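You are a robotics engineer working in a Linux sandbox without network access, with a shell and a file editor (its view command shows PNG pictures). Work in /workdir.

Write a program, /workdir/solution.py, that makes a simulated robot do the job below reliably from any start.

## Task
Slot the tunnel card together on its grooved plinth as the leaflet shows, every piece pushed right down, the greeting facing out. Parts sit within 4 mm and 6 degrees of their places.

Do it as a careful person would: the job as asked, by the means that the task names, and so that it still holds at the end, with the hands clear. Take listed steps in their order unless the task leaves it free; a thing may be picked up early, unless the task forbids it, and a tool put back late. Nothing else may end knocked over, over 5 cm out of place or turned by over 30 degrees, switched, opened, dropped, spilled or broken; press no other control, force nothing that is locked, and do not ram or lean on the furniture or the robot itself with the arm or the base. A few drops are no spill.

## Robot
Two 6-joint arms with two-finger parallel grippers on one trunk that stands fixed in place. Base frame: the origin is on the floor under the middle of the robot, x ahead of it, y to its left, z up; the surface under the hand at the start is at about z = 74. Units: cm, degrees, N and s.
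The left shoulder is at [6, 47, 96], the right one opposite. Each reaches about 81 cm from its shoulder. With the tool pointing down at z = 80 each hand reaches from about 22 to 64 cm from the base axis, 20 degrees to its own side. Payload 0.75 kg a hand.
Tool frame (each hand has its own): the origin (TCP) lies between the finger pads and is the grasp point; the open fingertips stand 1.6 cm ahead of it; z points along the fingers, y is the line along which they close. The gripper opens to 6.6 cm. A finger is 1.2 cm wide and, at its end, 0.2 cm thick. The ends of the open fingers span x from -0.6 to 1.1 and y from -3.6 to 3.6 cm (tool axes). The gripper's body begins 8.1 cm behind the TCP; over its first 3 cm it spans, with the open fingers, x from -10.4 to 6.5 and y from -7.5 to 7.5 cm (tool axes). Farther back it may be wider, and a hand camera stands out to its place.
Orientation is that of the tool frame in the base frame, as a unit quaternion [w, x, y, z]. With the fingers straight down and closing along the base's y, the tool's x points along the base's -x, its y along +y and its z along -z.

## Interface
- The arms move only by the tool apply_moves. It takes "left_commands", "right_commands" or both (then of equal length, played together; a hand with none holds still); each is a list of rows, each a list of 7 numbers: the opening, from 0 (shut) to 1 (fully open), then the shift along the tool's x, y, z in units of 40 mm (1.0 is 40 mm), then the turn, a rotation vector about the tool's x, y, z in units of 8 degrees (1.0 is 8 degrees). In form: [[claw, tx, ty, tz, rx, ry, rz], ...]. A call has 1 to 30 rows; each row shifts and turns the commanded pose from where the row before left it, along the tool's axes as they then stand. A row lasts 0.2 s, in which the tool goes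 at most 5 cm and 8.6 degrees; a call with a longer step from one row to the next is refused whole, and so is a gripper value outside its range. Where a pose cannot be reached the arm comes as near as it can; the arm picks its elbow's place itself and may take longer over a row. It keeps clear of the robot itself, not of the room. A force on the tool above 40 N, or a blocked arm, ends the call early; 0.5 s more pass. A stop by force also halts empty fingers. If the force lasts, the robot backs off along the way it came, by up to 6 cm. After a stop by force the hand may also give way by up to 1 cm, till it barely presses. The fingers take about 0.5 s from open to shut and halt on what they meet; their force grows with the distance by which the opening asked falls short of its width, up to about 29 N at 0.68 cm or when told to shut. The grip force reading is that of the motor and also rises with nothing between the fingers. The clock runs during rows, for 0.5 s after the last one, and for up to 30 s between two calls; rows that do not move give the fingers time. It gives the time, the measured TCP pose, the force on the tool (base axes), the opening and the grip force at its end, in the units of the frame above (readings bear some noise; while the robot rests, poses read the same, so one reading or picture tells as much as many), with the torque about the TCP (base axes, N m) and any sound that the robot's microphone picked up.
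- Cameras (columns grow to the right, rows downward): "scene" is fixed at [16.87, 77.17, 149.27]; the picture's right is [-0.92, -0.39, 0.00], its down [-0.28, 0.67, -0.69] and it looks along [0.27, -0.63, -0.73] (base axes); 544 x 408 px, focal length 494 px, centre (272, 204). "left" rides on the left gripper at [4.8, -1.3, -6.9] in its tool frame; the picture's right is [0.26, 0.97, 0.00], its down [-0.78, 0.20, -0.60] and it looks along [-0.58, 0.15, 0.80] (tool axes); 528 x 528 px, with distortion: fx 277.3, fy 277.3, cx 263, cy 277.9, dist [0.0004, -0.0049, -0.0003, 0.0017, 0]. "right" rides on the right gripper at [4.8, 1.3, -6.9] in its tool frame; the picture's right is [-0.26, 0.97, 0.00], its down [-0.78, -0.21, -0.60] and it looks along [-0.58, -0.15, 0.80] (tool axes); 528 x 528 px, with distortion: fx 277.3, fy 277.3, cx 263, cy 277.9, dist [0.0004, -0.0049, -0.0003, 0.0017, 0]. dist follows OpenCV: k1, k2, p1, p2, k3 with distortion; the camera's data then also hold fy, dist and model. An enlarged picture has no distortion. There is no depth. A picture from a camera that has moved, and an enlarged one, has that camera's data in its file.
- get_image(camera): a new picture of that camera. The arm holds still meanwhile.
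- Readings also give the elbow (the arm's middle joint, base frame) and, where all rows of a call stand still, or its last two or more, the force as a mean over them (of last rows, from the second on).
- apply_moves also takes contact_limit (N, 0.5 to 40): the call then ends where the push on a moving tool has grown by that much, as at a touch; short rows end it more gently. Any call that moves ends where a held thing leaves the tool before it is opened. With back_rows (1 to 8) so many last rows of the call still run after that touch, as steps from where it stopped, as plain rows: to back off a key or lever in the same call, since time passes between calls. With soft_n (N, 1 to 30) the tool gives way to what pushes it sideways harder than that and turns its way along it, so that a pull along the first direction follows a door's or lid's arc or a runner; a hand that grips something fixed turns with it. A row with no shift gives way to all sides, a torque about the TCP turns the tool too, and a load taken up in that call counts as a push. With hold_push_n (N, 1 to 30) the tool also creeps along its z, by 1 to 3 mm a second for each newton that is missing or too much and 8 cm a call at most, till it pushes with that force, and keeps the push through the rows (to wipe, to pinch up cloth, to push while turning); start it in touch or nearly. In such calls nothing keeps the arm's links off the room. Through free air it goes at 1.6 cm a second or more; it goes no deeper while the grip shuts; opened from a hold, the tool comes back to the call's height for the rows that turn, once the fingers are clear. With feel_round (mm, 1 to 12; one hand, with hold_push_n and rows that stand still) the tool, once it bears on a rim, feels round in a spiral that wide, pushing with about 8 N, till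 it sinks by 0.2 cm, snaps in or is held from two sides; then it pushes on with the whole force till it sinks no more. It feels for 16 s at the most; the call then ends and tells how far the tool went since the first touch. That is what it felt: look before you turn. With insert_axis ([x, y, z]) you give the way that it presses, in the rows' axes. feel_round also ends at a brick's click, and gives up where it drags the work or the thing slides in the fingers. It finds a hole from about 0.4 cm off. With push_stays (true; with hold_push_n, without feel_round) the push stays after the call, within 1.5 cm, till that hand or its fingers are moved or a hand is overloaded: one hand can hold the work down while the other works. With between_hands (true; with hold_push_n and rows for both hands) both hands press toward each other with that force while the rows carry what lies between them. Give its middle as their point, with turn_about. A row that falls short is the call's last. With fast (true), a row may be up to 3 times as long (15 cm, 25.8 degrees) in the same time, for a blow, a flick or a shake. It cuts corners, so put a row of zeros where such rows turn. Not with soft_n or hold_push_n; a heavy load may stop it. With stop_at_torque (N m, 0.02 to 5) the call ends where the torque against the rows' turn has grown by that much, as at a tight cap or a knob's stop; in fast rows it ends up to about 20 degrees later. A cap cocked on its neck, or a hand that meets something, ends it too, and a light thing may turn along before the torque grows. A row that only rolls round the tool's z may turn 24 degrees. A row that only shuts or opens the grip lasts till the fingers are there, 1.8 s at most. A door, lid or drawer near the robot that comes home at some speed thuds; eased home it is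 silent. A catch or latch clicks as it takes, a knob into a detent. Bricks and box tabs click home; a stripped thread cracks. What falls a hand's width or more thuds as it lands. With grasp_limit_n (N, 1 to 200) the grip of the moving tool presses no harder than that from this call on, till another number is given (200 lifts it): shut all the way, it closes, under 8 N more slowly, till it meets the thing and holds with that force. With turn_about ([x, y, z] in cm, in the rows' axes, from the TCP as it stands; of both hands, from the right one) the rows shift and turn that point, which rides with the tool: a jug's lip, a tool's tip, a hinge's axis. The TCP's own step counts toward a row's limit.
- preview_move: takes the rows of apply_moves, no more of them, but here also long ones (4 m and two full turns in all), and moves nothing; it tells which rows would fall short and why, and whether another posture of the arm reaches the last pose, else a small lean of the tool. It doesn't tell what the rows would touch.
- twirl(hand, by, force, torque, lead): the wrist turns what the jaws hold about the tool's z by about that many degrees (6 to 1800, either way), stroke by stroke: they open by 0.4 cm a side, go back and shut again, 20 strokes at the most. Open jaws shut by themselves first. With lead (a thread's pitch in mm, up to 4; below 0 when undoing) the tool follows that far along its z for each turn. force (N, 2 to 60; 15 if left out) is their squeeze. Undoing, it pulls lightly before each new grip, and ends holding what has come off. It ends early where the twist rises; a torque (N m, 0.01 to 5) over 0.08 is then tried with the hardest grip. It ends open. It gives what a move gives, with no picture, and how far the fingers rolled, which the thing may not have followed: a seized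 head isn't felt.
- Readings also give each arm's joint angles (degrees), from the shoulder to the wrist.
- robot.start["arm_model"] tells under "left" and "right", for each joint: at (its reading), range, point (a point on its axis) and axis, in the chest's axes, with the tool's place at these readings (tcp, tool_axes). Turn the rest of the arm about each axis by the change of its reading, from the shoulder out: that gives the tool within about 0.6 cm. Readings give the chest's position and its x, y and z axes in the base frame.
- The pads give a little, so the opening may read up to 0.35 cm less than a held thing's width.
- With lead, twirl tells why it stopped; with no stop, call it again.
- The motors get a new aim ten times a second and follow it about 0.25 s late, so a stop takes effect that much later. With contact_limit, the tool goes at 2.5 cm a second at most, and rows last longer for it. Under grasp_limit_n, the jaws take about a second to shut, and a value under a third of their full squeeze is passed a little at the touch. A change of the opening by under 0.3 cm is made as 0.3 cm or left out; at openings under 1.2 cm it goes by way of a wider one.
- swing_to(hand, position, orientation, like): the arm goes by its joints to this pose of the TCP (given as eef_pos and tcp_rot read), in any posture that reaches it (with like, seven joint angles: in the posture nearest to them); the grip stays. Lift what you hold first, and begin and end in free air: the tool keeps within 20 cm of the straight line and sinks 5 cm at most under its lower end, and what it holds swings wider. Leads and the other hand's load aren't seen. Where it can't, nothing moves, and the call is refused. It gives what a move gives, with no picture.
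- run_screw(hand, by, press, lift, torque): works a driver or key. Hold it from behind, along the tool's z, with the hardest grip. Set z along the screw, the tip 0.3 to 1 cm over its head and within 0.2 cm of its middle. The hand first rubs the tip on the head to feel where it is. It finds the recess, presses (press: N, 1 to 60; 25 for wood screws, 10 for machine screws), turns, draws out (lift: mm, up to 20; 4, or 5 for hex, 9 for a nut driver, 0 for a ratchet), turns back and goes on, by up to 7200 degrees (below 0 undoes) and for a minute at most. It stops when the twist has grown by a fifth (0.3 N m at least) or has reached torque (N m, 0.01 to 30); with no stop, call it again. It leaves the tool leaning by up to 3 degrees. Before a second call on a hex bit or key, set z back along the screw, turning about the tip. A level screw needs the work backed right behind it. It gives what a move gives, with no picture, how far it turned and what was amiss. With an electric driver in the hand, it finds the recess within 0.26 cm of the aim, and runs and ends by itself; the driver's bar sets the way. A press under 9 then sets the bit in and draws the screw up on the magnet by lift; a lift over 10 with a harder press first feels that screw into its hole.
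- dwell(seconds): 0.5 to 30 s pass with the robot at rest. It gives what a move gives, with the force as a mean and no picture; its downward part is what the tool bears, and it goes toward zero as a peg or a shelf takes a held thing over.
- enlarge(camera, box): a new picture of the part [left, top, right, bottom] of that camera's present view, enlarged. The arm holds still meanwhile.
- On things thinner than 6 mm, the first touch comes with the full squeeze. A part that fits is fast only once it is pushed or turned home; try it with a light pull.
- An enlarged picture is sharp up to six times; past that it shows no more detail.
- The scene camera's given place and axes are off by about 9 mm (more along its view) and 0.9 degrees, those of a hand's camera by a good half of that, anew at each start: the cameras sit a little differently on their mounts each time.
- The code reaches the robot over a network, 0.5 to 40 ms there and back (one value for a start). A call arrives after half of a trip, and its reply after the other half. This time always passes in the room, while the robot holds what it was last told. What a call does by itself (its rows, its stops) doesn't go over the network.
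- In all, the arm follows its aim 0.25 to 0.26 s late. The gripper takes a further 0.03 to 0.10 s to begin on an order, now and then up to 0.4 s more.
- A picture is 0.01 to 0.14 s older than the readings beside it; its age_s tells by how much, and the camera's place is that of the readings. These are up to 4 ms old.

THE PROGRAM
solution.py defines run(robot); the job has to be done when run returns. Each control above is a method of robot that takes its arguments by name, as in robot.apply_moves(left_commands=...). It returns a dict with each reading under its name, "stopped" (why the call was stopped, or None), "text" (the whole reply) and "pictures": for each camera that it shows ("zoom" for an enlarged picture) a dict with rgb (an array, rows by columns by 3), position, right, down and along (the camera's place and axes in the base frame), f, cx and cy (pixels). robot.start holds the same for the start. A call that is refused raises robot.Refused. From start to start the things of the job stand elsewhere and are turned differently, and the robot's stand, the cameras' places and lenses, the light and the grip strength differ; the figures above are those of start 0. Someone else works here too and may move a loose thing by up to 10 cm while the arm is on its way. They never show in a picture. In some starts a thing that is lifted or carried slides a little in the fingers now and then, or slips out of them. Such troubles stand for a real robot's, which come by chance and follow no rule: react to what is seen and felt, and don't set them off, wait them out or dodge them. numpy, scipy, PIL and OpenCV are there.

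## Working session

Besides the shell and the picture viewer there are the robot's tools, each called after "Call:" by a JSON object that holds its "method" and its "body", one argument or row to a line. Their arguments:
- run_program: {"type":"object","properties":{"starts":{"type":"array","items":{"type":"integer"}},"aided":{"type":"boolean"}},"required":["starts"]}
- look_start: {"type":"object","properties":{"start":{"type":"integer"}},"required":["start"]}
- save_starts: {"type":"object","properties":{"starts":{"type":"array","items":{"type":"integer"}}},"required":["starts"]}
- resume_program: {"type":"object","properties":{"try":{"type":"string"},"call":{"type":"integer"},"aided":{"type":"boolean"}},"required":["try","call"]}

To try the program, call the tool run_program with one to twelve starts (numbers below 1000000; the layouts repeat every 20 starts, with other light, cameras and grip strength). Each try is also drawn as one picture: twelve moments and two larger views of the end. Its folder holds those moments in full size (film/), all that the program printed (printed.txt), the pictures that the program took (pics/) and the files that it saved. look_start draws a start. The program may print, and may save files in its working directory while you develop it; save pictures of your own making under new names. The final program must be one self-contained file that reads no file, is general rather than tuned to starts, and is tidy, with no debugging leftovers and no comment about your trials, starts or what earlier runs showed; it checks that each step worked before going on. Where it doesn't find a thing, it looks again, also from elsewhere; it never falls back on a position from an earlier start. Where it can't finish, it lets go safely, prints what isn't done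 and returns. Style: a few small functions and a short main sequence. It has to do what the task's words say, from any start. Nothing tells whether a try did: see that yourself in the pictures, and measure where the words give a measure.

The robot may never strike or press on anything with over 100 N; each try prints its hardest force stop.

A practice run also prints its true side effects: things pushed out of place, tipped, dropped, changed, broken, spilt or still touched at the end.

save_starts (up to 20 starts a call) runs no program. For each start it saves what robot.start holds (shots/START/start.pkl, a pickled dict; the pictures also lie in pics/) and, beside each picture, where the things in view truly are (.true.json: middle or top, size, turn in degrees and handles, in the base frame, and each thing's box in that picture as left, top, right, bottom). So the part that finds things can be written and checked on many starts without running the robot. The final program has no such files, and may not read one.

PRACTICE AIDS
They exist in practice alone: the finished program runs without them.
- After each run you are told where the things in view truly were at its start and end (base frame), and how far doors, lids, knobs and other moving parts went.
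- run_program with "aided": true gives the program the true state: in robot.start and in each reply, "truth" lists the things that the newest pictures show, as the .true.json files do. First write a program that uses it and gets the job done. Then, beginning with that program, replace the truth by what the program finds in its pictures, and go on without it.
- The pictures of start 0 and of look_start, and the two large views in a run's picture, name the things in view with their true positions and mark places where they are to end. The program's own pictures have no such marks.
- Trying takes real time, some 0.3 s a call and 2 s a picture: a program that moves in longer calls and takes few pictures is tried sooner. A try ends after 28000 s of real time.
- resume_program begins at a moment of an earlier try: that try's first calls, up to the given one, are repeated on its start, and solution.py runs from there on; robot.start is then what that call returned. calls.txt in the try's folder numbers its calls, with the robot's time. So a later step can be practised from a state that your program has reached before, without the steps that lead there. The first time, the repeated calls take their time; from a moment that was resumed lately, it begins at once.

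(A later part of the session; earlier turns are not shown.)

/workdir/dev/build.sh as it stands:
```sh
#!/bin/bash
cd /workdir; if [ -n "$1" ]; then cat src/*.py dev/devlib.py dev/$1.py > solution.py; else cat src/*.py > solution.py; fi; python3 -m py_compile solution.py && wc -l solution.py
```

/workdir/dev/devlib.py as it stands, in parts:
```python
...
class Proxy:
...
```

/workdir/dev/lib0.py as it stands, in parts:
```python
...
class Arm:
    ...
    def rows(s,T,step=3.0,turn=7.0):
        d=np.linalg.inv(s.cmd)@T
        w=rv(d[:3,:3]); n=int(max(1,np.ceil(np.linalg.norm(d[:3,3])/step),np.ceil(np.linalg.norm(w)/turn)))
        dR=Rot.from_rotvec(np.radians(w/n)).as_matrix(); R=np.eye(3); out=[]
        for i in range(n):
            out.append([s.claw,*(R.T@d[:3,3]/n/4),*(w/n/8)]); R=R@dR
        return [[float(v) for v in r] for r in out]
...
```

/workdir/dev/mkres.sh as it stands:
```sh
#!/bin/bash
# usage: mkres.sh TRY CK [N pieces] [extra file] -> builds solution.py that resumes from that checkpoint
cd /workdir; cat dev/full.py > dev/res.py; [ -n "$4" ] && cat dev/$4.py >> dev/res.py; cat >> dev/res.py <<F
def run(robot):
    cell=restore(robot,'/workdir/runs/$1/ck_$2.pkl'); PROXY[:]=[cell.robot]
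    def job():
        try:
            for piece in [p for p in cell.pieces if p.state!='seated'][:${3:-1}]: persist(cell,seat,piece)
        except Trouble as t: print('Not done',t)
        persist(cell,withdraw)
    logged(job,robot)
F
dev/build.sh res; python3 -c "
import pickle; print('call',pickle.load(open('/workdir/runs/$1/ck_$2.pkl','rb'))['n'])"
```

Call:
{"method": "run_program", "body": {
  "starts": [41,42,43,46,47,48,49,50,51,53,55,59],
  "aided": true
}}

```text
start 41: the program ran to its end; ended at 1340 s after 643 calls; force stops 0; side effects: none; picture: runs/035_start41/film.png
truly, at the start (base frame, cm): grooved plinth middle [37.3, 6.7, 76.3], turned 90.0 degrees; yellow back panel middle [50.9, 40.5, 80.7], turned -91.0 degrees; purple frame middle [39.6, -22.8, 80.7], turned -91.0 degrees; green frame middle [31.6, 41.0, 80.7], turned -91.0 degrees; pink frame middle [49.1, -23.0, 80.7], turned -91.0 degrees; white frame middle [41.1, 40.8, 80.7], turned -91.0 degrees; slotted strip middle [45.5, 25.7, 76.8], turned -91.0 degrees; slotted strip middle [36.0, 25.9, 76.8], turned -91.0 degrees; orange card butterfly middle [30.5, -19.8, 78.1], turned -91.0 degrees; blue card butterfly middle [30.7, -7.8, 78.1], turned -91.0 degrees; greeting plaque middle [42.7, -7.9, 76.9], turned -91.0 degrees; grey project board middle [40.1, 9.0, 75.1], turned -91.0 degrees; tunnel card leaflet middle [70.9, 7.5, 87.3], turned -87.0 degrees
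truly, at the end (base frame, cm): grooved plinth middle [33.2, 5.9, 76.3], turned -91.0 degrees; yellow back panel middle [38.7, 5.9, 81.9], turned -91.0 degrees; purple frame middle [36.7, 5.9, 81.9], turned -91.0 degrees; green frame middle [34.7, 5.8, 81.9], turned -91.0 degrees; pink frame middle [32.7, 5.8, 81.9], turned -91.0 degrees; white frame middle [30.7, 5.8, 81.9], turned -91.0 degrees; slotted strip middle [34.5, 0.7, 87.3], turned -180.0 degrees; slotted strip middle [34.6, 11.1, 87.3], turned 0.0 degrees; orange card butterfly middle [29.0, 11.3, 79.3], turned -91.0 degrees; blue card butterfly middle [29.0, 0.7, 79.3], turned -91.0 degrees; greeting plaque middle [27.0, 6.0, 78.1], turned -90.0 degrees
the plinth is not where it was.
the plinth is not where it was.
yel 0.32[-0.1 -0.3  0. ] t3 pur 0.31[-0.06 -0.3   0.  ] t3 gre 0.31[ 0.07 -0.3   0.  ] t3 pin 0.32[ 0.11 -0.3   0.  ] t3 whi 0.33[ 0.14 -0.3   0.  ] t3 lef 0.50[-0.08 -0.49 -0.  ] rig 0.41[ 0.04 -0.41 -0.  ] ora 0.10 blu 0.10 t3 gre 0.01

start 42: the program ran to its end; ended at 1335 s after 604 calls; force stops 0; side effects: greeting is still touched; picture: runs/035_start42/film.png
truly, at the start (base frame, cm): grooved plinth middle [41.8, 6.6, 76.3], turned -83.0 degrees; yellow back panel middle [46.5, 40.1, 80.7], turned -90.0 degrees; purple frame middle [37.3, -23.6, 80.7], turned -90.0 degrees; green frame middle [27.2, 39.9, 80.7], turned -90.0 degrees; pink frame middle [46.8, -23.5, 80.7], turned -90.0 degrees; white frame middle [36.7, 40.0, 80.7], turned -90.0 degrees; slotted strip middle [41.6, 25.0, 76.8], turned -90.0 degrees; slotted strip middle [32.1, 24.9, 76.8], turned -90.0 degrees; orange card butterfly middle [28.0, -20.9, 78.1], turned -90.0 degrees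; blue card butterfly middle [27.9, -8.9, 78.1], turned -90.0 degrees; greeting plaque middle [39.9, -8.6, 76.9], turned -90.0 degrees; grey project board middle [36.8, 8.2, 75.1], turned -90.0 degrees; tunnel card leaflet middle [64.9, -1.5, 87.3], turned -84.0 degrees
truly, at the end (base frame, cm): grooved plinth middle [31.5, 3.6, 76.3], turned -89.0 degrees; yellow back panel middle [37.3, 3.8, 81.9], turned -88.0 degrees; purple frame middle [35.3, 3.8, 81.9], turned -89.0 degrees; green frame middle [33.3, 3.7, 81.9], turned -89.0 degrees; pink frame middle [31.3, 3.7, 81.9], turned -89.0 degrees; white frame middle [29.3, 3.6, 81.9], turned -89.0 degrees; slotted strip middle [33.2, 8.9, 87.3], turned 2.0 degrees; slotted strip middle [33.4, -1.4, 87.3], turned -179.0 degrees; orange card butterfly middle [27.2, 8.8, 79.3], turned -89.0 degrees; blue card butterfly middle [27.4, -1.8, 79.3], turned -89.0 degrees; greeting plaque middle [24.8, 3.0, 92.2], turned -89.0 degrees; grey project board middle [36.7, 8.2, 75.1], turned -89.0 degrees; tunnel card leaflet middle [64.9, -1.5, 87.3], turned -84.0 degrees
the views of the plinth disagree.
the plinth is not where it was.
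the plinth is not where it was.
the plinth is not where it was.
no clear way for the left arm.
no clear way for the left arm.
no clear way for the left arm.
no clear way for the left arm.
no clear way for the left arm.
no clear way for the left arm.
no clear way for the left arm.
no clear way for the left arm.
no clear way for the left arm.
Not done: greeting plaque
Not done: taking the hands away
yel 0.10 pur 0.13 gre 0.07 pin 0.10 whi 0.04 lef 0.13 rig 0.11 ora 0.03 blu 0.03 gre 14.12 t3

start 43: the program ran to its end; ended at 947 s after 407 calls; force stops 0; side effects: none; picture: runs/035_start43/film.png
truly, at the start (base frame, cm): grooved plinth middle [33.7, 16.6, 76.3], turned -5.0 degrees; yellow back panel middle [48.0, 50.3, 80.7], turned -90.0 degrees; purple frame middle [38.2, -13.3, 80.7], turned -90.0 degrees; green frame middle [28.7, 50.3, 80.7], turned -90.0 degrees; pink frame middle [47.7, -13.3, 80.7], turned -90.0 degrees; white frame middle [38.2, 50.3, 80.7], turned -90.0 degrees; slotted strip middle [43.0, 35.3, 76.8], turned -90.0 degrees; slotted strip middle [33.5, 35.3, 76.8], turned -90.0 degrees; orange card butterfly middle [29.0, -10.5, 78.1], turned -90.0 degrees; blue card butterfly middle [29.0, 1.5, 78.1], turned -90.0 degrees; greeting plaque middle [41.0, 1.7, 76.9], turned -90.0 degrees; grey project board middle [38.0, 18.5, 75.1], turned -90.0 degrees; tunnel card leaflet middle [64.0, 17.3, 87.3], turned -91.0 degrees
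truly, at the end (base frame, cm): grooved plinth middle [32.4, 14.1, 76.3], turned -88.0 degrees; yellow back panel middle [38.2, 14.3, 81.9], turned -88.0 degrees; purple frame middle [36.4, 14.3, 81.9], turned -88.0 degrees; green frame middle [34.2, 14.2, 81.9], turned -89.0 degrees; pink frame middle [54.7, -20.8, 74.8], turned -94.0 degrees; white frame middle [38.1, 50.3, 80.7], turned -90.0 degrees; slotted strip middle [43.0, 35.3, 76.8], turned -90.0 degrees; slotted strip middle [33.5, 35.3, 76.8], turned -90.0 degrees; orange card butterfly middle [28.9, -10.5, 78.1], turned -90.0 degrees; blue card butterfly middle [28.9, 1.5, 78.1], turned -90.0 degrees; greeting plaque middle [40.9, 1.7, 76.9], turned -90.0 degrees; grey project board middle [37.9, 18.5, 75.1], turned -90.0 degrees
the right arm was held up: stopped in row 5 (right hand): the held thing left the tool; the commanded pose is now the measured one.
the pink frame is not in its holder.
the pink frame is not in its holder.
the pink frame is not in its holder.
the pink frame is not in its holder.
the pink frame is not in its holder.
Not done: pink frame, white frame, left strip, right strip, orange butterfly, blue butterfly, greeting plaque
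yel 0.00 pur 0.21[-0.06  0.2   0.  ] t3 gre 0.04 pin 42.12 t97 y-6 whi 37.15 t4 lef 19.14 y88 rig 28.31 y88 ora 29.79 blu 7.27 gre 19.13

start 46: the program ran to its end; ended at 632 s after 238 calls; force stops 0; side effects: none; picture: runs/035_start46/film.png
truly, at the start (base frame, cm): grooved plinth middle [38.4, 9.2, 76.3], turned -90.0 degrees; yellow back panel middle [47.6, 40.9, 80.7], turned -90.0 degrees; purple frame middle [37.4, -22.6, 80.7], turned -90.0 degrees; green frame middle [28.4, 41.1, 80.7], turned -90.0 degrees; pink frame middle [46.8, -22.6, 80.7], turned -90.0 degrees; white frame middle [37.8, 41.0, 80.7], turned -90.0 degrees; slotted strip middle [42.5, 26.0, 76.8], turned -90.0 degrees; slotted strip middle [33.0, 26.1, 76.8], turned -90.0 degrees; orange card butterfly middle [28.2, -19.7, 78.1], turned -90.0 degrees; blue card butterfly middle [28.3, -7.7, 78.1], turned -90.0 degrees; greeting plaque middle [40.3, -7.6, 76.9], turned -90.0 degrees; grey project board middle [37.4, 9.2, 75.1], turned -90.0 degrees; tunnel card leaflet middle [63.8, 7.3, 87.3], turned -93.0 degrees
truly, at the end (base frame, cm): grooved plinth middle [31.9, 6.7, 76.3], turned -89.0 degrees; yellow back panel middle [37.7, 6.7, 81.9], turned -89.0 degrees; purple frame middle [42.4, -24.3, 78.9], turned -91.0 degrees; green frame middle [28.3, 41.1, 80.7], turned -90.0 degrees; pink frame middle [47.5, -22.7, 80.7], turned -90.0 degrees; white frame middle [37.8, 41.0, 80.7], turned -90.0 degrees; slotted strip middle [42.5, 26.0, 76.8], turned -90.0 degrees; slotted strip middle [33.0, 26.1, 76.8], turned -90.0 degrees; orange card butterfly middle [28.2, -19.7, 78.1], turned -90.0 degrees; blue card butterfly middle [28.3,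 -7.7, 78.1], turned -90.0 degrees; greeting plaque middle [40.3, -7.6, 76.9], turned -90.0 degrees; grey project board middle [37.4, 9.2, 75.1], turned -90.0 degrees
the right arm was held up: stopped in row 4 (right hand): the held thing left the tool; the commanded pose is now the measured one.
the purple frame is not in its holder.
the purple frame is not in its holder.
the purple frame is not in its holder.
the purple frame is not in its holder.
the purple frame is not in its holder.
Not done: purple frame, green frame, pink frame, white frame, left strip, right strip, orange butterfly, blue butterfly, greeting plaque
yel 0.10 pur 31.92 t62 gre 34.81 t4 pin 33.40 t4 whi 35.30 t4 lef 17.69 y89 rig 26.67 y89 ora 31.65 blu 9.12 gre 20.40

start 47: the program ran to its end; ended at 1184 s after 601 calls; force stops 0; side effects: none; picture: runs/035_start47/film.png
truly, at the start (base frame, cm): grooved plinth middle [40.5, 17.9, 76.3], turned 170.0 degrees; yellow back panel middle [51.4, 51.0, 80.7], turned -91.0 degrees; purple frame middle [40.9, -12.5, 80.7], turned -91.0 degrees; green frame middle [32.1, 51.2, 80.7], turned -91.0 degrees; pink frame middle [50.4, -12.6, 80.7], turned -91.0 degrees; white frame middle [41.6, 51.1, 80.7], turned -91.0 degrees; slotted strip middle [46.2, 36.1, 76.8], turned -91.0 degrees; slotted strip middle [36.7, 36.2, 76.8], turned -91.0 degrees; orange card butterfly middle [31.8, -9.6, 78.1], turned -91.0 degrees; blue card butterfly middle [31.9, 2.4, 78.1], turned -91.0 degrees; greeting plaque middle [43.9, 2.5, 76.9], turned -91.0 degrees; grey project board middle [41.1, 19.3, 75.1], turned -91.0 degrees
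truly, at the end (base frame, cm): grooved plinth middle [34.4, 16.5, 76.3], turned -90.0 degrees; yellow back panel middle [40.1, 16.5, 81.9], turned -90.0 degrees; purple frame middle [38.1, 16.5, 81.9], turned -90.0 degrees; green frame middle [36.1, 16.5, 81.9], turned -90.0 degrees; pink frame middle [34.1, 16.5, 81.9], turned -90.0 degrees; white frame middle [32.1, 16.5, 81.9], turned -90.0 degrees; slotted strip middle [36.1, 11.3, 87.3], turned 0.0 degrees; slotted strip middle [36.1, 21.7, 87.3], turned 0.0 degrees; orange card butterfly middle [30.2, 21.9, 79.3], turned -90.0 degrees; blue card butterfly middle [30.1, 11.3, 79.3], turned -90.0 degrees; greeting plaque middle [28.2, 16.5, 78.1], turned -90.0 degrees; grey project board middle [40.6, 19.2, 75.1], turned -91.0 degrees

yel 0.10 pur 0.10 gre 0.10 pin 0.10 whi 0.10 lef 0.12 rig 0.12 ora 0.10 blu 0.14 gre 0.00

start 48: the program ran to its end; ended at 1398 s after 644 calls; force stops 0; side effects: greeting is still touched; picture: runs/035_start48/film.png
truly, at the start (base frame, cm): grooved plinth middle [40.8, 12.1, 76.3], turned -173.0 degrees; yellow back panel middle [46.8, 45.1, 80.7], turned -90.0 degrees; purple frame middle [36.9, -18.5, 80.7], turned -90.0 degrees; green frame middle [27.5, 45.1, 80.7], turned -90.0 degrees; pink frame middle [46.4, -18.5, 80.7], turned -90.0 degrees; white frame middle [37.0, 45.1, 80.7], turned -90.0 degrees; slotted strip middle [41.8, 30.1, 76.8], turned -90.0 degrees; slotted strip middle [32.3, 30.1, 76.8], turned -90.0 degrees; orange card butterfly middle [27.7, -15.7, 78.1], turned -90.0 degrees; blue card butterfly middle [27.7, -3.7, 78.1], turned -90.0 degrees; greeting plaque middle [39.7, -3.5, 76.9], turned -90.0 degrees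; grey project board middle [36.8, 13.3, 75.1], turned -90.0 degrees; tunnel card leaflet middle [64.3, 13.5, 87.3], turned -85.0 degrees
truly, at the end (base frame, cm): grooved plinth middle [31.1, 10.4, 76.3], turned -91.0 degrees; yellow back panel middle [36.9, 10.3, 81.9], turned -91.0 degrees; purple frame middle [34.9, 10.3, 81.9], turned -91.0 degrees; green frame middle [32.9, 10.4, 81.9], turned -91.0 degrees; pink frame middle [30.9, 10.4, 81.9], turned -91.0 degrees; white frame middle [28.9, 10.5, 81.9], turned -91.0 degrees; slotted strip middle [33.1, 15.5, 87.3], turned -1.0 degrees; slotted strip middle [32.8, 5.2, 87.3], turned -1.0 degrees; orange card butterfly middle [27.1, 15.8, 79.3], turned -91.0 degrees; blue card butterfly middle [26.8, 5.3, 79.3], turned -93.0 degrees; greeting plaque middle [25.4, 10.3, 95.5], turned -92.0 degrees; grey project board middle [36.8, 13.3, 75.1], turned -90.0 degrees; tunnel card leaflet middle [64.3, 13.5, 87.3], turned -85.0 degrees
no clear way for the right arm.
the plinth is not where it was.
the plinth is not where it was.
the plinth is not where it was.
the plinth is not where it was.
the right arm was held up: out of reach.
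no clear way for the left arm.
no clear way for the right arm.
no clear way for the right arm.
no clear way for the right arm.
no clear way for the right arm.
no clear way for the right arm.
no clear way for the right arm.
no clear way for the right arm.
no clear way for the right arm.
no clear way for the right arm.
Not done: greeting plaque
Not done: taking the hands away
yel 0.00 pur 0.03 gre 0.03 pin 0.00 whi 0.06 lef 0.11 rig 0.03 ora 0.11 blu 0.13 gre 17.41 t4

start 49: the program ran to its end; ended at 1328 s after 614 calls; force stops 0; side effects: greeting is still touched; picture: runs/035_start49/film.png
truly, at the start (base frame, cm): grooved plinth middle [38.0, 2.9, 76.3], turned -90.0 degrees; yellow back panel middle [47.0, 34.8, 80.7], turned -90.0 degrees; purple frame middle [37.3, -28.9, 80.7], turned -90.0 degrees; green frame middle [27.7, 34.7, 80.7], turned -90.0 degrees; pink frame middle [46.8, -28.8, 80.7], turned -90.0 degrees; white frame middle [37.2, 34.7, 80.7], turned -90.0 degrees; slotted strip middle [42.0, 19.7, 76.8], turned -90.0 degrees; slotted strip middle [32.5, 19.7, 76.8], turned -90.0 degrees; orange card butterfly middle [28.1, -26.1, 78.1], turned -90.0 degrees; blue card butterfly middle [28.0, -14.1, 78.1], turned -90.0 degrees; greeting plaque middle [40.0, -13.9, 76.9], turned -90.0 degrees; grey project board middle [37.0, 2.9, 75.1], turned -90.0 degrees; tunnel card leaflet middle [65.1, 3.2, 87.3], turned -85.0 degrees
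truly, at the end (base frame, cm): grooved plinth middle [31.1, 0.4, 76.3], turned -91.0 degrees; yellow back panel middle [36.9, 0.4, 81.9], turned -91.0 degrees; purple frame middle [34.9, 0.4, 81.9], turned -91.0 degrees; green frame middle [32.9, 0.5, 81.9], turned -91.0 degrees; pink frame middle [30.9, 0.5, 81.9], turned -91.0 degrees; white frame middle [28.9, 0.5, 81.9], turned -91.0 degrees; slotted strip middle [32.9, -4.7, 87.3], turned -1.0 degrees; slotted strip middle [33.0, 5.6, 87.3], turned -1.0 degrees; orange card butterfly middle [27.0, 5.8, 79.3], turned -91.0 degrees; blue card butterfly middle [26.8, -4.7, 79.3], turned -91.0 degrees; greeting plaque middle [24.7, 0.2, 89.9], turned -91.0 degrees; grey project board middle [36.7, 2.9, 75.1], turned -90.0 degrees; tunnel card leaflet middle [65.1, 3.2, 87.3], turned -85.0 degrees
the plinth is not where it was.
the plinth is not where it was.
the plinth is not where it was.
the plinth is not where it was.
the plinth is not where it was.
the plinth is not where it was.
no clear way for the left arm.
no clear way for the left arm.
no clear way for the left arm.
no clear way for the left arm.
no clear way for the left arm.
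no clear way for the left arm.
no clear way for the left arm.
no clear way for the left arm.
no clear way for the left arm.
Not done: greeting plaque
Not done: taking the hands away
yel 0.10 pur 0.07 gre 0.13 pin 0.10 whi 0.06 lef 0.09 rig 0.11 ora 0.03 blu 0.13 gre 11.81 t3

start 50: the program ran to its end; ended at 1457 s after 744 calls; force stops 0; side effects: none; picture: runs/035_start50/film.png
truly, at the start (base frame, cm): grooved plinth middle [45.2, 19.2, 76.3], turned -10.0 degrees; yellow back panel middle [51.5, 50.9, 80.7], turned -91.0 degrees; purple frame middle [40.1, -12.4, 80.7], turned -91.0 degrees; green frame middle [32.2, 51.4, 80.7], turned -91.0 degrees; pink frame middle [49.6, -12.7, 80.7], turned -91.0 degrees; white frame middle [41.7, 51.2, 80.7], turned -91.0 degrees; slotted strip middle [46.1, 36.1, 76.8], turned -91.0 degrees; slotted strip middle [36.6, 36.3, 76.8], turned -91.0 degrees; orange card butterfly middle [31.0, -9.4, 78.1], turned -91.0 degrees; blue card butterfly middle [31.3, 2.6, 78.1], turned -91.0 degrees; greeting plaque middle [43.3, 2.5, 76.9], turned -91.0 degrees; grey project board middle [40.7, 19.4, 75.1], turned -91.0 degrees; tunnel card leaflet middle [71.6, 13.7, 87.3], turned -93.0 degrees
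truly, at the end (base frame, cm): grooved plinth middle [35.2, 16.7, 76.3], turned -89.0 degrees; yellow back panel middle [41.0, 16.8, 81.9], turned -89.0 degrees; purple frame middle [39.0, 16.8, 81.9], turned -89.0 degrees; green frame middle [37.0, 16.7, 81.9], turned -89.0 degrees; pink frame middle [35.0, 16.7, 81.9], turned -89.0 degrees; white frame middle [33.0, 16.6, 81.9], turned -89.0 degrees; slotted strip middle [37.1, 11.6, 87.3], turned 1.0 degrees; slotted strip middle [36.9, 21.9, 87.3], turned 2.0 degrees; orange card butterfly middle [30.9, 21.9, 79.3], turned -89.0 degrees; blue card butterfly middle [31.1, 11.4, 79.3], turned -88.0 degrees; greeting plaque middle [29.0, 16.5, 78.1], turned -89.0 degrees; grey project board middle [40.4, 19.5, 75.1], turned -92.0 degrees
the yellow back panel does not find its groove.
the white frame does not find its groove.
no clear way for the right arm.
no clear way for the left arm.
yel 0.00 pur 0.03 gre 0.03 pin 0.00 whi 0.06 lef 0.03 rig 0.01 ora 0.03 blu 0.07 gre 0.09

start 51: the program ran to its end; ended at 1178 s after 595 calls; force stops 0; side effects: none; picture: runs/035_start51/film.png
truly, at the start (base frame, cm): grooved plinth middle [44.9, 13.4, 76.3], turned -9.0 degrees; yellow back panel middle [57.7, 45.1, 80.7], turned -91.0 degrees; purple frame middle [47.4, -18.4, 80.7], turned -91.0 degrees; green frame middle [38.4, 45.2, 80.7], turned -91.0 degrees; pink frame middle [56.8, -18.5, 80.7], turned -91.0 degrees; white frame middle [47.9, 45.2, 80.7], turned -91.0 degrees; slotted strip middle [52.6, 30.1, 76.8], turned -91.0 degrees; slotted strip middle [43.1, 30.2, 76.8], turned -91.0 degrees; orange card butterfly middle [38.2, -15.5, 78.1], turned -91.0 degrees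; blue card butterfly middle [38.3, -3.5, 78.1], turned -91.0 degrees; greeting plaque middle [50.3, -3.5, 76.9], turned -91.0 degrees; grey project board middle [47.4, 13.4, 75.1], turned -91.0 degrees
truly, at the end (base frame, cm): grooved plinth middle [41.6, 9.9, 76.3], turned -88.0 degrees; yellow back panel middle [47.4, 10.1, 81.9], turned -88.0 degrees; purple frame middle [45.4, 10.1, 81.9], turned -88.0 degrees; green frame middle [43.4, 10.0, 81.9], turned -88.0 degrees; pink frame middle [41.4, 9.9, 81.9], turned -88.0 degrees; white frame middle [39.4, 9.9, 81.9], turned -88.0 degrees; slotted strip middle [43.2, 15.2, 87.3], turned 2.0 degrees; slotted strip middle [43.6, 4.8, 87.3], turned -178.0 degrees; orange card butterfly middle [37.2, 15.0, 79.3], turned -88.0 degrees; blue card butterfly middle [37.6, 4.4, 79.3], turned -88.0 degrees; greeting plaque middle [35.4, 9.6, 78.1], turned -88.0 degrees
no clear way for the right arm.
yel 0.00 pur 0.07 gre 0.04 pin 0.01 whi 0.08 lef 0.10 rig 0.03 ora 0.05 blu 0.06 gre 0.08

start 53: the program ran to its end; ended at 1132 s after 580 calls; force stops 0; side effects: none; picture: runs/035_start53/film.png
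truly, at the start (base frame, cm): grooved plinth middle [45.7, 2.8, 76.3], turned 161.0 degrees; yellow back panel middle [58.0, 35.3, 80.7], turned -90.0 degrees; purple frame middle [48.2, -28.3, 80.7], turned -90.0 degrees; green frame middle [38.7, 35.3, 80.7], turned -90.0 degrees; pink frame middle [57.7, -28.3, 80.7], turned -90.0 degrees; white frame middle [48.2, 35.3, 80.7], turned -90.0 degrees; slotted strip middle [53.0, 20.3, 76.8], turned -90.0 degrees; slotted strip middle [43.5, 20.3, 76.8], turned -90.0 degrees; orange card butterfly middle [39.0, -25.5, 78.1], turned -90.0 degrees; blue card butterfly middle [39.0, -13.5, 78.1], turned -90.0 degrees; greeting plaque middle [51.0, -13.3, 76.9], turned -90.0 degrees; grey project board middle [48.0, 3.5, 75.1], turned -90.0 degrees; tunnel card leaflet middle [76.8, -4.4, 87.3], turned -94.0 degrees
truly, at the end (base frame, cm): grooved plinth middle [40.8, 0.2, 76.3], turned -87.0 degrees; yellow back panel middle [46.4, 0.5, 81.9], turned -87.0 degrees; purple frame middle [44.4, 0.4, 81.9], turned -87.0 degrees; green frame middle [42.4, 0.3, 81.9], turned -87.0 degrees; pink frame middle [40.4, 0.2, 81.9], turned -87.0 degrees; white frame middle [38.4, 0.1, 81.9], turned -87.0 degrees; slotted strip middle [41.9, 5.5, 87.3], turned -177.0 degrees; slotted strip middle [42.4, -4.9, 87.3], turned 3.0 degrees; orange card butterfly middle [36.2, 5.2, 79.3], turned -87.0 degrees; blue card butterfly middle [36.9, -5.4, 79.3], turned -87.0 degrees; greeting plaque middle [34.6, -0.1, 78.1], turned -87.0 degrees

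yel 0.19 t3 pur 0.19 t3 gre 0.20 t3 pin 0.20[-0.02 -0.2   0.  ] t3 whi 0.20[-0.03 -0.2   0.  ] t3 lef 0.43[-0.1  -0.42 -0.  ] rig 0.47[ 0.04 -0.47 -0.  ] ora 0.15 t3 blu 0.09 gre 0.03

start 55: the program ran to its end; ended at 1211 s after 646 calls; force stops 0; side effects: none; picture: runs/035_start55/film.png
truly, at the start (base frame, cm): grooved plinth middle [38.4, 13.3, 76.3], turned 160.0 degrees; yellow back panel middle [53.0, 45.3, 80.7], turned -90.0 degrees; purple frame middle [43.2, -18.3, 80.7], turned -90.0 degrees; green frame middle [33.7, 45.3, 80.7], turned -90.0 degrees; pink frame middle [52.7, -18.3, 80.7], turned -90.0 degrees; white frame middle [43.2, 45.3, 80.7], turned -90.0 degrees; slotted strip middle [48.0, 30.3, 76.8], turned -90.0 degrees; slotted strip middle [38.5, 30.3, 76.8], turned -90.0 degrees; orange card butterfly middle [34.0, -15.5, 78.1], turned -90.0 degrees; blue card butterfly middle [34.0, -3.5, 78.1], turned -90.0 degrees; greeting plaque middle [46.0, -3.3, 76.9], turned -90.0 degrees; grey project board middle [43.0, 13.5, 75.1], turned -90.0 degrees; tunnel card leaflet middle [71.6, 10.5, 87.3], turned -95.0 degrees
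truly, at the end (base frame, cm): grooved plinth middle [36.3, 9.5, 76.3], turned -91.0 degrees; yellow back panel middle [42.1, 9.4, 81.9], turned -91.0 degrees; purple frame middle [40.1, 9.4, 81.9], turned -91.0 degrees; green frame middle [38.1, 9.5, 81.9], turned -91.0 degrees; pink frame middle [36.1, 9.4, 81.9], turned -91.0 degrees; white frame middle [34.1, 9.5, 81.9], turned -91.0 degrees; slotted strip middle [38.1, 4.3, 87.3], turned -1.0 degrees; slotted strip middle [38.2, 14.6, 87.3], turned 180.0 degrees; orange card butterfly middle [32.2, 14.8, 79.3], turned -91.0 degrees; blue card butterfly middle [32.0, 4.3, 79.3], turned -91.0 degrees; greeting plaque middle [30.1, 9.5, 78.1], turned -91.0 degrees; grey project board middle [42.9, 13.5, 75.1], turned -90.0 degrees
the white frame rides on the end of its groove.
yel 0.00 pur 0.03 gre 0.03 pin 0.10 whi 0.04 lef 0.01 rig 0.09 ora 0.07 blu 0.03 gre 0.11

start 59: the program ran to its end; ended at 1367 s after 668 calls; force stops 0; side effects: none; picture: runs/035_start59/film.png
truly, at the start (base frame, cm): grooved plinth middle [38.7, 13.5, 76.3], turned 30.0 degrees; yellow back panel middle [52.3, 45.5, 80.7], turned -91.0 degrees; purple frame middle [41.8, -18.0, 80.7], turned -91.0 degrees; green frame middle [33.0, 45.7, 80.7], turned -91.0 degrees; pink frame middle [51.3, -18.1, 80.7], turned -91.0 degrees; white frame middle [42.5, 45.6, 80.7], turned -91.0 degrees; slotted strip middle [47.1, 30.5, 76.8], turned -91.0 degrees; slotted strip middle [37.6, 30.6, 76.8], turned -91.0 degrees; orange card butterfly middle [32.6, -15.1, 78.1], turned -91.0 degrees; blue card butterfly middle [32.7, -3.1, 78.1], turned -91.0 degrees; greeting plaque middle [44.7, -3.0, 76.9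], turned -91.0 degrees; grey project board middle [41.9, 13.8, 75.1], turned -91.0 degrees; tunnel card leaflet middle [71.3, 13.1, 87.3], turned -81.0 degrees
truly, at the end (base frame, cm): grooved plinth middle [35.1, 10.4, 76.3], turned -89.0 degrees; yellow back panel middle [40.9, 10.5, 81.9], turned -89.0 degrees; purple frame middle [38.9, 10.5, 81.9], turned -89.0 degrees; green frame middle [36.9, 10.5, 81.9], turned -89.0 degrees; pink frame middle [34.9, 10.5, 81.9], turned -89.0 degrees; white frame middle [32.9, 10.5, 81.9], turned -89.0 degrees; slotted strip middle [36.9, 5.3, 87.3], turned 180.0 degrees; slotted strip middle [36.9, 15.7, 87.3], turned 0.0 degrees; orange card butterfly middle [30.9, 15.7, 79.3], turned -89.0 degrees; blue card butterfly middle [31.0, 5.1, 79.3], turned -90.0 degrees; greeting plaque middle [44.4, -3.1, 76.9], turned -91.0 degrees; grey project board middle [41.6, 13.7, 75.1], turned -91.0 degrees
the greeting plaque rides on the end of its groove.
the plinth is not where it was.
the greeting plaque rides on the end of its groove.
no way to seat the greeting plaque.
no way to seat the greeting plaque.
no way to seat the greeting plaque.
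Not done: greeting plaque
yel 0.00 pur 0.03 gre 0.07 pin 0.10 whi 0.14 lef 0.16 rig 0.09 ora 0.12 blu 0.07 gre 20.52
```

```bash
cd /workdir; for s in 43 46; do echo ---- $s; tail -n 40 runs/035_start$s/log.txt | cut -c1-260 | grep -v "^L\|^$" | head -30; done; grep -n "left the tool" runs/035_start4[36]/calls.txt | cut -c1-300
```

```text
---- 43
== pink frame waiting r+5.1/+45c r+5.1/+45c 0.27 1 0 368
RAISED locate_piece < put_in < seat < seat < persist < run < <lambda> 374
Setback: the pink frame is not in its holder.
board [ 37.53  18.12 -90.66] 0.7
CHECKPOINT pink5 383
== pink frame waiting r+5.1/+45c r+5.1/+45c 0.27 1 0 383
RAISED locate_piece < put_in < seat < seat < persist < run < <lambda> 389
Setback: the pink frame is not in its holder.
board [ 37.53  18.1  -90.68] 0.63
CHECKPOINT pink6 399
== pink frame waiting r+5.1/+45c r+5.1/+45c 0.27 1 0 399
RAISED locate_piece < put_in < seat < seat < persist < run < <lambda> 405
Setback: the pink frame is not in its holder.
RAISED persist < run < <lambda> < logged < run < <module> < _run_code 405
Not done: pink frame, white frame, left strip, right strip, orange butterfly, blue butterfly, greeting plaque
REPORT yel 0.00 pur 0.21[-0.06  0.2   0.  ] t3 gre 0.04 pin 42.12 t97 y-6 whi 37.15 t4 lef 19.14 y88 rig 28.31 y88 ora 29.79 blu 7.27 gre 19.13
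---- 46
== purple frame waiting r+5.1/+45c r+5.1/+45c 0.27 1 0 200
RAISED locate_piece < put_in < seat < seat < persist < run < <lambda> 206
Setback: the purple frame is not in its holder.
board [ 37.1    9.41 -90.24] 0.75
CHECKPOINT purpl5 215
== purple frame waiting r+5.1/+45c r+5.1/+45c 0.27 1 0 215
RAISED locate_piece < put_in < seat < seat < persist < run < <lambda> 221
Setback: the purple frame is not in its holder.
board [ 37.12   9.43 -90.23] 0.63
CHECKPOINT purpl6 230
== purple frame waiting r+5.1/+45c r+5.1/+45c 0.27 1 0 230
RAISED locate_piece < put_in < seat < seat < persist < run < <lambda> 236
Setback: the purple frame is not in its holder.
RAISED persist < run < <lambda> < logged < run < <module> < _run_code 236
Not done: purple frame, green frame, pink frame, white frame, left strip, right strip, orange butterfly, blue butterfly, greeting plaque
REPORT yel 0.10 pur 31.92 t62 gre 34.81 t4 pin 33.40 t4 whi 35.30 t4 lef 17.69 y89 rig 26.67 y89 ora 31.65 blu 9.12 gre 20.40
```

View /workdir/runs/035_start46/film.png

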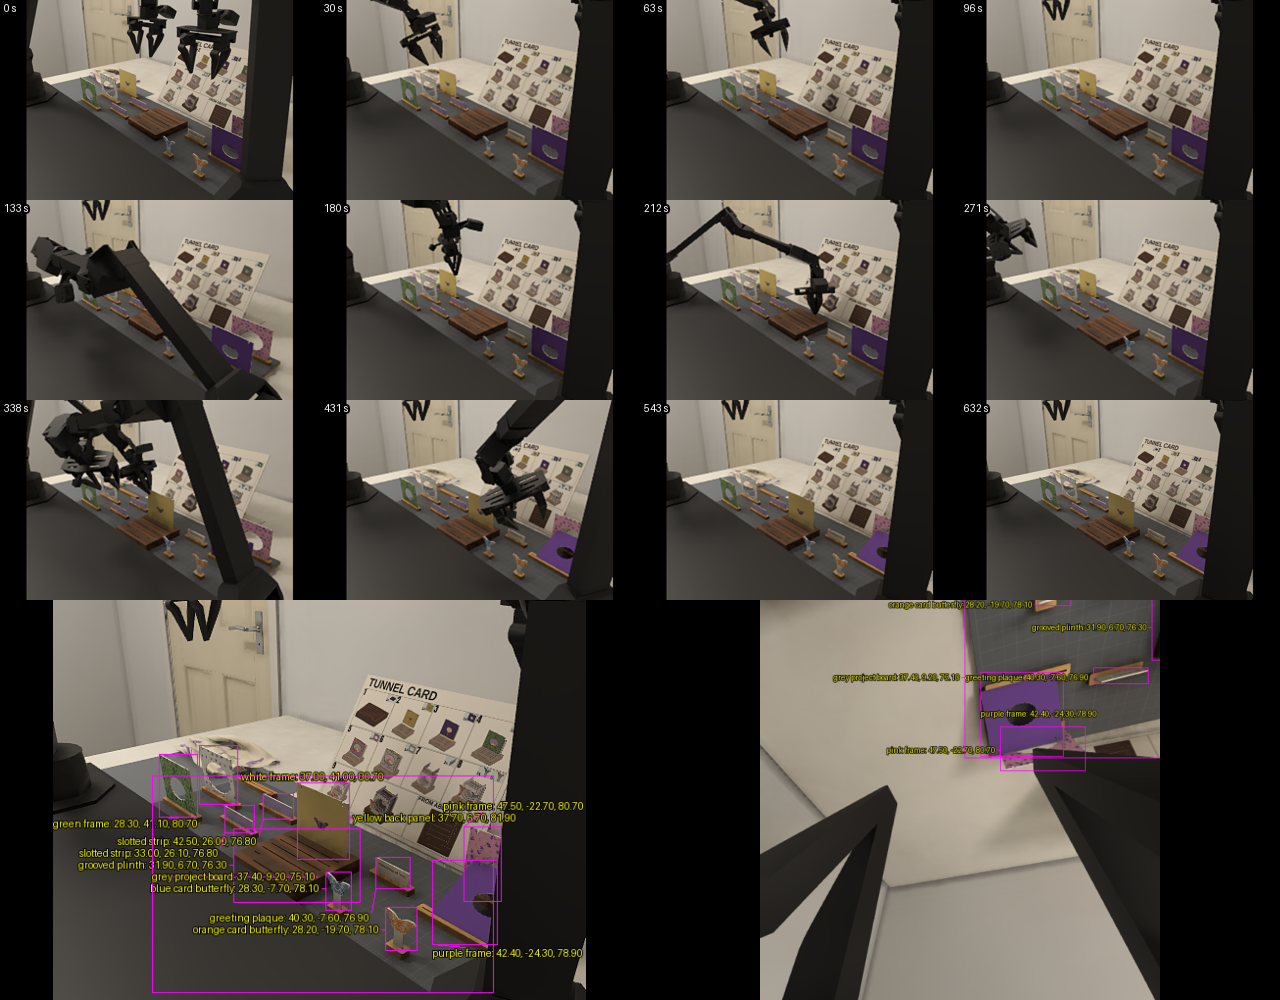

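```bash
cd /workdir; for s in 43 46; do echo ---- $s; grep -B8 -A3 "left the tool" runs/035_start$s/log.txt | cut -c1-300; done; head -5 runs/035_start46/calls.txt | cut -c1-300; ls runs/035_start46 | head -80 | tr '\n' ' '
```

```text
---- 43
CHECKPOINT pink 305

== pink frame waiting r+5.1/+45c r+5.1/+45c 0.27 1 0 305
L 0.99 [-0.05  0.03 -0.01 -0.16 -0.   -0.03]
L 0.89 [0.01 0.04 0.   4.01 0.01 0.03]
closed [-0.08 -0.08 -0.01] 0.16 318
P 0.87 [ 0.01 -0.07 -0.06] 
RAISED play < travel < bring < put_in < seat < seat < persist 323
Setback: the right arm was held up: stopped in row 5 (right hand): the held thing left the tool; the commanded pose is now the measured one.
board [ 37.52  18.12 -90.66] 0.79
CHECKPOINT pink2 337

---- 46
CHECKPOINT purpl 140

== purple frame waiting r+5.1/+45c r+5.1/+45c 0.27 1 0 140
L 0.99 [-0.01  0.07 -0.03  0.2  -0.02  0.05]
L 0.85 [ 0.01  0.02 -0.02  3.57  0.09 -0.03]
closed [-0.05 -0.04 -0.  ] 0.11 150
P 0.91 [0.03 0.02 0.04] 
RAISED play < travel < bring < put_in < seat < seat < persist 155
Setback: the right arm was held up: stopped in row 4 (right hand): the held thing left the tool; the commanded pose is now the measured one.
board [ 37.12   9.4  -90.25] 0.82
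CHECKPOINT purpl2 168

1 3.4 s apply_moves
2 6.2 s apply_moves
3 9.6 s apply_moves
4 9.6 s enlarge
5 14.5 s apply_moves
calls.txt ck_purpl.pkl ck_purpl2.pkl ck_purpl3.pkl ck_purpl4.pkl ck_purpl5.pkl ck_purpl6.pkl ck_yello.pkl film film.png log.txt pics printed.txt solution.py truth.txt v10.pkl v100.pkl v103.pkl v113.pkl v117.pkl v118.pkl v12.pkl v131.pkl v132.pkl v135.pkl v136.pkl v14.pkl v140.pkl v144.pkl v153.pkl v16.pkl v162.pkl v164.pkl v167.pkl v170.pkl v172.pkl v174.pkl v178.pkl v18.pkl v180.pkl v183.pkl v186.pkl v188.pkl v190.pkl v194.pkl v196.pkl v199.pkl v202.pkl v204.pkl v206.pkl v209.pkl v21.pkl v211.pkl v214.pkl v217.pkl v219.pkl v221.pkl v224.pkl v226.pkl v229.pkl v23.pkl v232.pkl v234.pkl v236.pkl v25.pkl v28.pkl v30.pkl v32.pkl v34.pkl v37.pkl v39.pkl v4.pkl v41.pkl v43.pkl v45.pkl v47.pkl v49.pkl v51.pkl v53.pkl v57.pkl 
```

```bash
cd /workdir; sed -n 144,158p runs/035_start46/calls.txt | tr '\n' ';'; echo; grep "^1[456][0-9] " runs/035_start46/truth.txt | tr ';' '\n' | grep "^1\|purple\|pink"; sed -n 312,326p runs/035_start43/calls.txt| tr '\n' ';'; grep "^3[0-3][0-9] " runs/035_start43/truth.txt | tr ';' '\n' | grep "^3\|pink"; ls runs/035_start46/film; grep -h "closed" runs/035*/log.txt | awk '{print $(NF-1)}' | sort | uniq -c
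```

```text
144 357.6 s enlarge;145 364.4 s apply_moves;146 367.8 s apply_moves;147 369.1 s apply_moves;148 370.6 s apply_moves;149 372.1 s apply_moves;150 373.2 s apply_moves;151 375.0 s apply_moves;152 380.4 s apply_moves;153 380.4 s enlarge;154 382.5 s apply_moves;155 383.2 s swing_to;156 384.1 s apply_moves;157 385.4 s apply_moves;158 390.4 s apply_moves;
140 groove [31.9, 6.7, 76.3] -89.0 0
 purple [37.3, -22.6, 80.7] -90.0 4
 pink f [46.8, -22.6, 80.7] -90.0 4
144 groove [31.9, 6.7, 76.3] -89.0 0
 purple [37.3, -22.6, 80.7] -90.0 4
 pink f [46.8, -22.6, 80.7] -90.0 4
153 groove [31.9, 6.7, 76.3] -89.0 0
 purple [37.3, -22.4, 82.9] -90.0 6
 pink f [46.8, -22.6, 80.7] -90.0 4
162 groove [31.9, 6.7, 76.3] -89.0 0
 purple [42.4, -24.3, 78.9] -91.0 62
 pink f [47.5, -22.7, 80.7] -90.0 4
164 groove [31.9, 6.7, 76.3] -89.0 0
 purple [42.4, -24.3, 78.9] -91.0 62
 pink f [47.5, -22.7, 80.7] -90.0 4
167 groove [31.9, 6.7, 76.3] -89.0 0
 purple [42.4, -24.3, 78.9] -91.0 62
 pink f [47.5, -22.7, 80.7] -90.0 4
312 684.3 s apply_moves;313 685.8 s apply_moves;314 687.4 s apply_moves;315 688.9 s apply_moves;316 690.5 s apply_moves;317 692.0 s apply_moves;318 693.0 s apply_moves;319 694.7 s apply_moves;320 700.3 s apply_moves;321 700.3 s enlarge;322 702.5 s apply_moves;323 703.3 s swing_to;324 704.2 s apply_moves;325 705.6 s apply_moves;326 710.6 s apply_moves;300 groove [32.5, 14.1, 76.3] -88.0 0
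 pink f [47.7, -13.3, 80.7] -90.0 4
301 groove [32.5, 14.1, 76.3] -88.0 0
 pink f [47.7, -13.3, 80.7] -90.0 4
305 groove [32.5, 14.1, 76.3] -88.0 0
 pink f [47.7, -13.3, 80.7] -90.0 4
309 groove [32.5, 14.1, 76.3] -88.0 0
 pink f [47.7, -13.3, 80.7] -90.0 4
321 groove [32.4, 14.1, 76.3] -88.0 0
 pink f [47.3, -13.3, 83.3] -90.0 4
330 groove [32.4, 14.1, 76.3] -88.0 0
 pink f [54.7, -20.8, 74.8] -94.0 97
333 groove [32.4, 14.1, 76.3] -88.0 0
 pink f [54.7, -20.8, 74.8] -94.0 97
336 groove [32.4, 14.1, 76.3] -88.0 0
 pink f [54.7, -20.8, 74.8] -94.0 97
339 groove [32.4, 14.1, 76.3] -88.0 0
 pink f [54.7, -20.8, 74.8] -94.0 97
00_0s.png
01_30s.png
02_63s.png
03_96s.png
04_133s.png
05_180s.png
06_212s.png
07_271s.png
08_338s.png
09_431s.png
10_543s.png
11_632s.png
      1 0.07
      6 0.08
      1 0.09
     12 0.1
     11 0.11
      8 0.12
     39 0.13
      9 0.14
     13 0.15
      8 0.16
      1 0.17
```

```bash
cd /workdir; cat > dev/x10.py <<'E'
class Stop(Exception): pass
def _am(s,**kw):
    (k,rows),=kw.items()
    if s.n!=153:
        r=s._r.apply_moves(**kw); s.n+=1; return r
    print('ROWS',len(rows)); print(np.array(rows[:8]))
    for row in rows[:10]:
        r=s._r.apply_moves(**{k:[row]}); g=s._r.get_image(camera='right'); t=[t for t in g['truth'] if 'purple' in t['name']]
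        print(r['right_eef_pos'],r['right_width'],r['right_finger_force'],r['right_wrist_force'],r['stopped'],[(x['centre'],x['yaw'],x['tilt']) for x in t])
        if r['stopped']: print(r['text']); break
    raise Stop
Proxy.apply_moves=_am
E
dev/mkres.sh 035_start46 purpl 1 x10
```

```text
1587 solution.py
call 140
```

Call:
{"method": "resume_program", "body": {
  "try": "035_start46",
  "call": 140,
  "aided": true
}}

```text
start 46: the program ran to its end; ended at 388 s after 34 calls; force stops 0; side effects: layer purple is still touched; picture: runs/036_start46/film.png
truly, at the start (base frame, cm): grooved plinth middle [38.4, 9.2, 76.3], turned -90.0 degrees; yellow back panel middle [47.6, 40.9, 80.7], turned -90.0 degrees; purple frame middle [37.4, -22.6, 80.7], turned -90.0 degrees; green frame middle [28.4, 41.1, 80.7], turned -90.0 degrees; pink frame middle [46.8, -22.6, 80.7], turned -90.0 degrees; white frame middle [37.8, 41.0, 80.7], turned -90.0 degrees; slotted strip middle [42.5, 26.0, 76.8], turned -90.0 degrees; slotted strip middle [33.0, 26.1, 76.8], turned -90.0 degrees; orange card butterfly middle [28.2, -19.7, 78.1], turned -90.0 degrees; blue card butterfly middle [28.3, -7.7, 78.1], turned -90.0 degrees; greeting plaque middle [40.3, -7.6, 76.9], turned -90.0 degrees; grey project board middle [37.4, 9.2, 75.1], turned -90.0 degrees; tunnel card leaflet middle [63.8, 7.3, 87.3], turned -93.0 degrees
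truly, at the end (base frame, cm): grooved plinth middle [31.9, 6.7, 76.3], turned -89.0 degrees; yellow back panel middle [37.7, 6.7, 81.9], turned -89.0 degrees; purple frame middle [39.7, -17.6, 94.5], turned -91.0 degrees; green frame middle [28.3, 41.1, 80.7], turned -90.0 degrees; pink frame middle [46.8, -22.6, 80.7], turned -90.0 degrees; white frame middle [37.8, 41.0, 80.7], turned -90.0 degrees; slotted strip middle [42.5, 26.0, 76.8], turned -90.0 degrees; slotted strip middle [33.0, 26.1, 76.8], turned -90.0 degrees; orange card butterfly middle [28.2, -19.7, 78.1], turned -90.0 degrees; blue card butterfly middle [28.3, -7.7, 78.1], turned -90.0 degrees; greeting plaque middle [40.3, -7.6, 76.9], turned -90.0 degrees; grey project board middle [37.4, 9.2, 75.1], turned -90.0 degrees; tunnel card leaflet middle [63.8, 7.3, 87.3], turned -93.0 degrees
Not done: CRASH Stop()
yel 0.10 pur 27.72 t12 gre 34.81 t4 pin 32.98 t4 whi 35.30 t4 lef 17.69 y89 rig 26.67 y89 ora 31.65 blu 9.12 gre 20.40
```

```bash
cd /workdir; cat runs/036_start46/log.txt | cut -c1-250 | head -32
```

```text
CHECKPOINT purpl 140

== purple frame waiting r+5.1/+45c r+5.1/+45c 0.27 1 0 140
L 0.99 [-0.02  0.07 -0.03  0.22 -0.03  0.06]
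L 0.89 [ 0.01  0.02 -0.02  3.55  0.07 -0.04]
closed [-0.02 -0.08  0.05] 0.11 150
P 0.92 [ 0.05 -0.01  0.05] ROWS 28
[[ 0.   -0.37 -0.1  -0.3   0.   -0.08 -0.02]
 [ 0.   -0.36 -0.08 -0.31 -0.   -0.05 -0.01]
 [ 0.   -0.35 -0.05 -0.32 -0.01 -0.02 -0.01]
 [ 0.   -0.34 -0.02 -0.33 -0.01  0.   -0.  ]
 [ 0.   -0.32  0.01 -0.33 -0.    0.03  0.01]
 [ 0.   -0.31  0.03 -0.34  0.01  0.05  0.02]
 [ 0.   -0.29  0.06 -0.35  0.02  0.07  0.03]
 [ 0.   -0.21 -0.29  0.59 -0.15  0.08  0.18]]
[37.31, -28.79, 90.74] 0.22 0.0 [0.0, 1.4, -8.7] None [([37.5, -24.1, 82.9], -90.0, 11)]
[37.49, -28.76, 92.46] 0.1 33.1 [0.3, 2.1, -8.2] None [([37.7, -24.1, 84.6], -90.0, 11)]
[37.54, -28.66, 94.33] 0.1 33.0 [0.5, 1.5, -7.7] None [([37.8, -23.9, 86.5], -90.0, 11)]
[37.48, -28.69, 96.25] 0.1 33.3 [1.3, 1.5, -6.7] None [([37.8, -23.9, 88.4], -90.0, 11)]
[37.4, -28.81, 98.11] 0.1 32.9 [1.4, 0.0, -7.6] None [([37.7, -24.1, 90.2], -91.0, 11)]
[37.26, -28.95, 99.98] 0.1 33.2 [1.2, 0.0, -7.8] None [([37.6, -24.3, 92.0], -91.0, 12)]
[36.81, -29.1, 101.83] 0.1 32.8 [0.7, 2.0, -6.4] None [([37.2, -24.5, 93.8], -91.0, 12)]
[37.88, -27.11, 102.0] 0.1 33.2 [-8.4, -3.0, -1.8] None [([38.3, -22.6, 94.0], -91.0, 12)]
[38.71, -24.65, 102.24] 0.1 32.8 [-9.5, -3.9, -1.8] None [([39.0, -20.2, 94.2], -91.0, 12)]
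[39.33, -22.12, 102.55] 0.1 33.0 [-9.6, -4.3, -2.2] None [([39.7, -17.6, 94.5], -91.0, 12)]
Traceback (most recent call last):
  File "solution.py", line 1558, in logged
    try: job()
         ~~~^^
  File "solution.py", line 1584, in job
    for piece in [p for p in cell.pieces if p.state!='seated'][:1]: persist(cell,seat,piece)
                                                                    ~~~~~~~^^^^^^^^^^^^^^^^^
```

```bash
cd /workdir; for s in 42 48 49 41; do echo ---- $s; grep -B1 "RAISED seat_view" runs/035_start$s/log.txt | grep -v "^--" | sed 's/.*\(P 0[^P]*\)$/\1/' | cut -c1-100 | paste - - ; done; grep -A12 "== greeting" runs/035_start49/log.txt | head -24 | cut -c1-250
```

```text
---- 42
P 0.35 [ 0.02 -0.04 -0.01] 	RAISED seat_view < bring < put_in < seat < seat < persist < run 559
P 0.38 [ 0.04 -0.03 -0.11] 	RAISED seat_view < measure < w < bring < put_in < seat < seat 579
P 0.28 [ 0.03  0.02 -0.02] 	RAISED seat_view < measure < w < bring < put_in < seat < seat 599
---- 48
P 0.33 [ 0.    0.01 -0.03] 	RAISED seat_view < measure < w < bring < put_in < seat < seat 466
P 0.35 [-0.05 -0.04 -0.08] 	RAISED seat_view < bring < put_in < seat < seat < persist < run 534
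P 0.26 [-0.01  0.02 -0.08] 	RAISED seat_view < measure < w < bring < put_in < seat < seat 554
P 0.3 [ 0.02 -0.06 -0.08] 	RAISED seat_view < bring < put_in < seat < seat < persist < run 625
---- 49
P 0.4 [-0.08 -0.17  0.42] 	RAISED seat_view < measure < w < catch_groove < w < <genexpr> < slot_in 441
P 0.39 [-0.02 -0.   -0.  ] 	RAISED seat_view < bring < put_in < seat < seat < persist < run 498
P 0.37 [-0.  0. -0.] 	RAISED seat_view < measure < w < bring < put_in < seat < seat 519
P 0.33 [ 0.   -0.01  0.02] 	RAISED seat_view < measure < w < bring < put_in < seat < seat 577
P 0.06 [-0.   -0.15 -0.08] 	RAISED seat_view < bring < put_in < seat < seat < persist < run 591
P 0.36 [-0.01 -0.01 -0.01] 	RAISED seat_view < measure < w < bring < put_in < seat < seat 610
---- 41
P 0.35 [-0.02  0.03 -0.04] 	RAISED seat_view < inspect < w < put_in < seat < seat < persist 615
P 0.26 [-0.04 -0.05  0.01] 	RAISED seat_view < inspect < w < seat < seat < persist < run 630
== greeting plaque waiting r+1.0/-0h r+1.0/-0h 0.61 1 0 559
L 0.8 [ 0.    0.08 -0.02  0.21  0.02  0.04]
L 0.97 [ 0.03  0.07  0.02  0.45  0.2  -0.03]
closed [ 0.06  0.06 -0.03] 0.1 569
P 0.42 [-0.01 -0.03 -0.01] P 0.33 [ 0.   -0.01  0.02] 
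RAISED seat_view < measure < w < bring < put_in < seat < seat 577
Setback: the plinth is not where it was.
board [ 37.01   2.84 -90.4 ] 0.69
CHECKPOINT greet2 589

== greeting plaque held r+0.9/+0h r+0.9/+0h 0.55 1 0 589
P 0.06 [-0.   -0.15 -0.08] 
RAISED seat_view < bring < put_in < seat < seat < persist < run 591
Setback: the plinth is not where it was.
board [ 37.     2.84 -90.4 ] 0.57
CHECKPOINT greet3 602

== greeting plaque held r+0.9/+0h r+0.9/+0h 0.55 1 0 602
P 0.55 [-0.02  0.02  0.  ] P 0.36 [-0.01 -0.01 -0.01] 
RAISED seat_view < measure < w < bring < put_in < seat < seat 610
Setback: the plinth is not where it was.

RAISED route < travel < park < clear_hands < persist < run < <lambda> 611
Setback: no clear way for the left arm.
```

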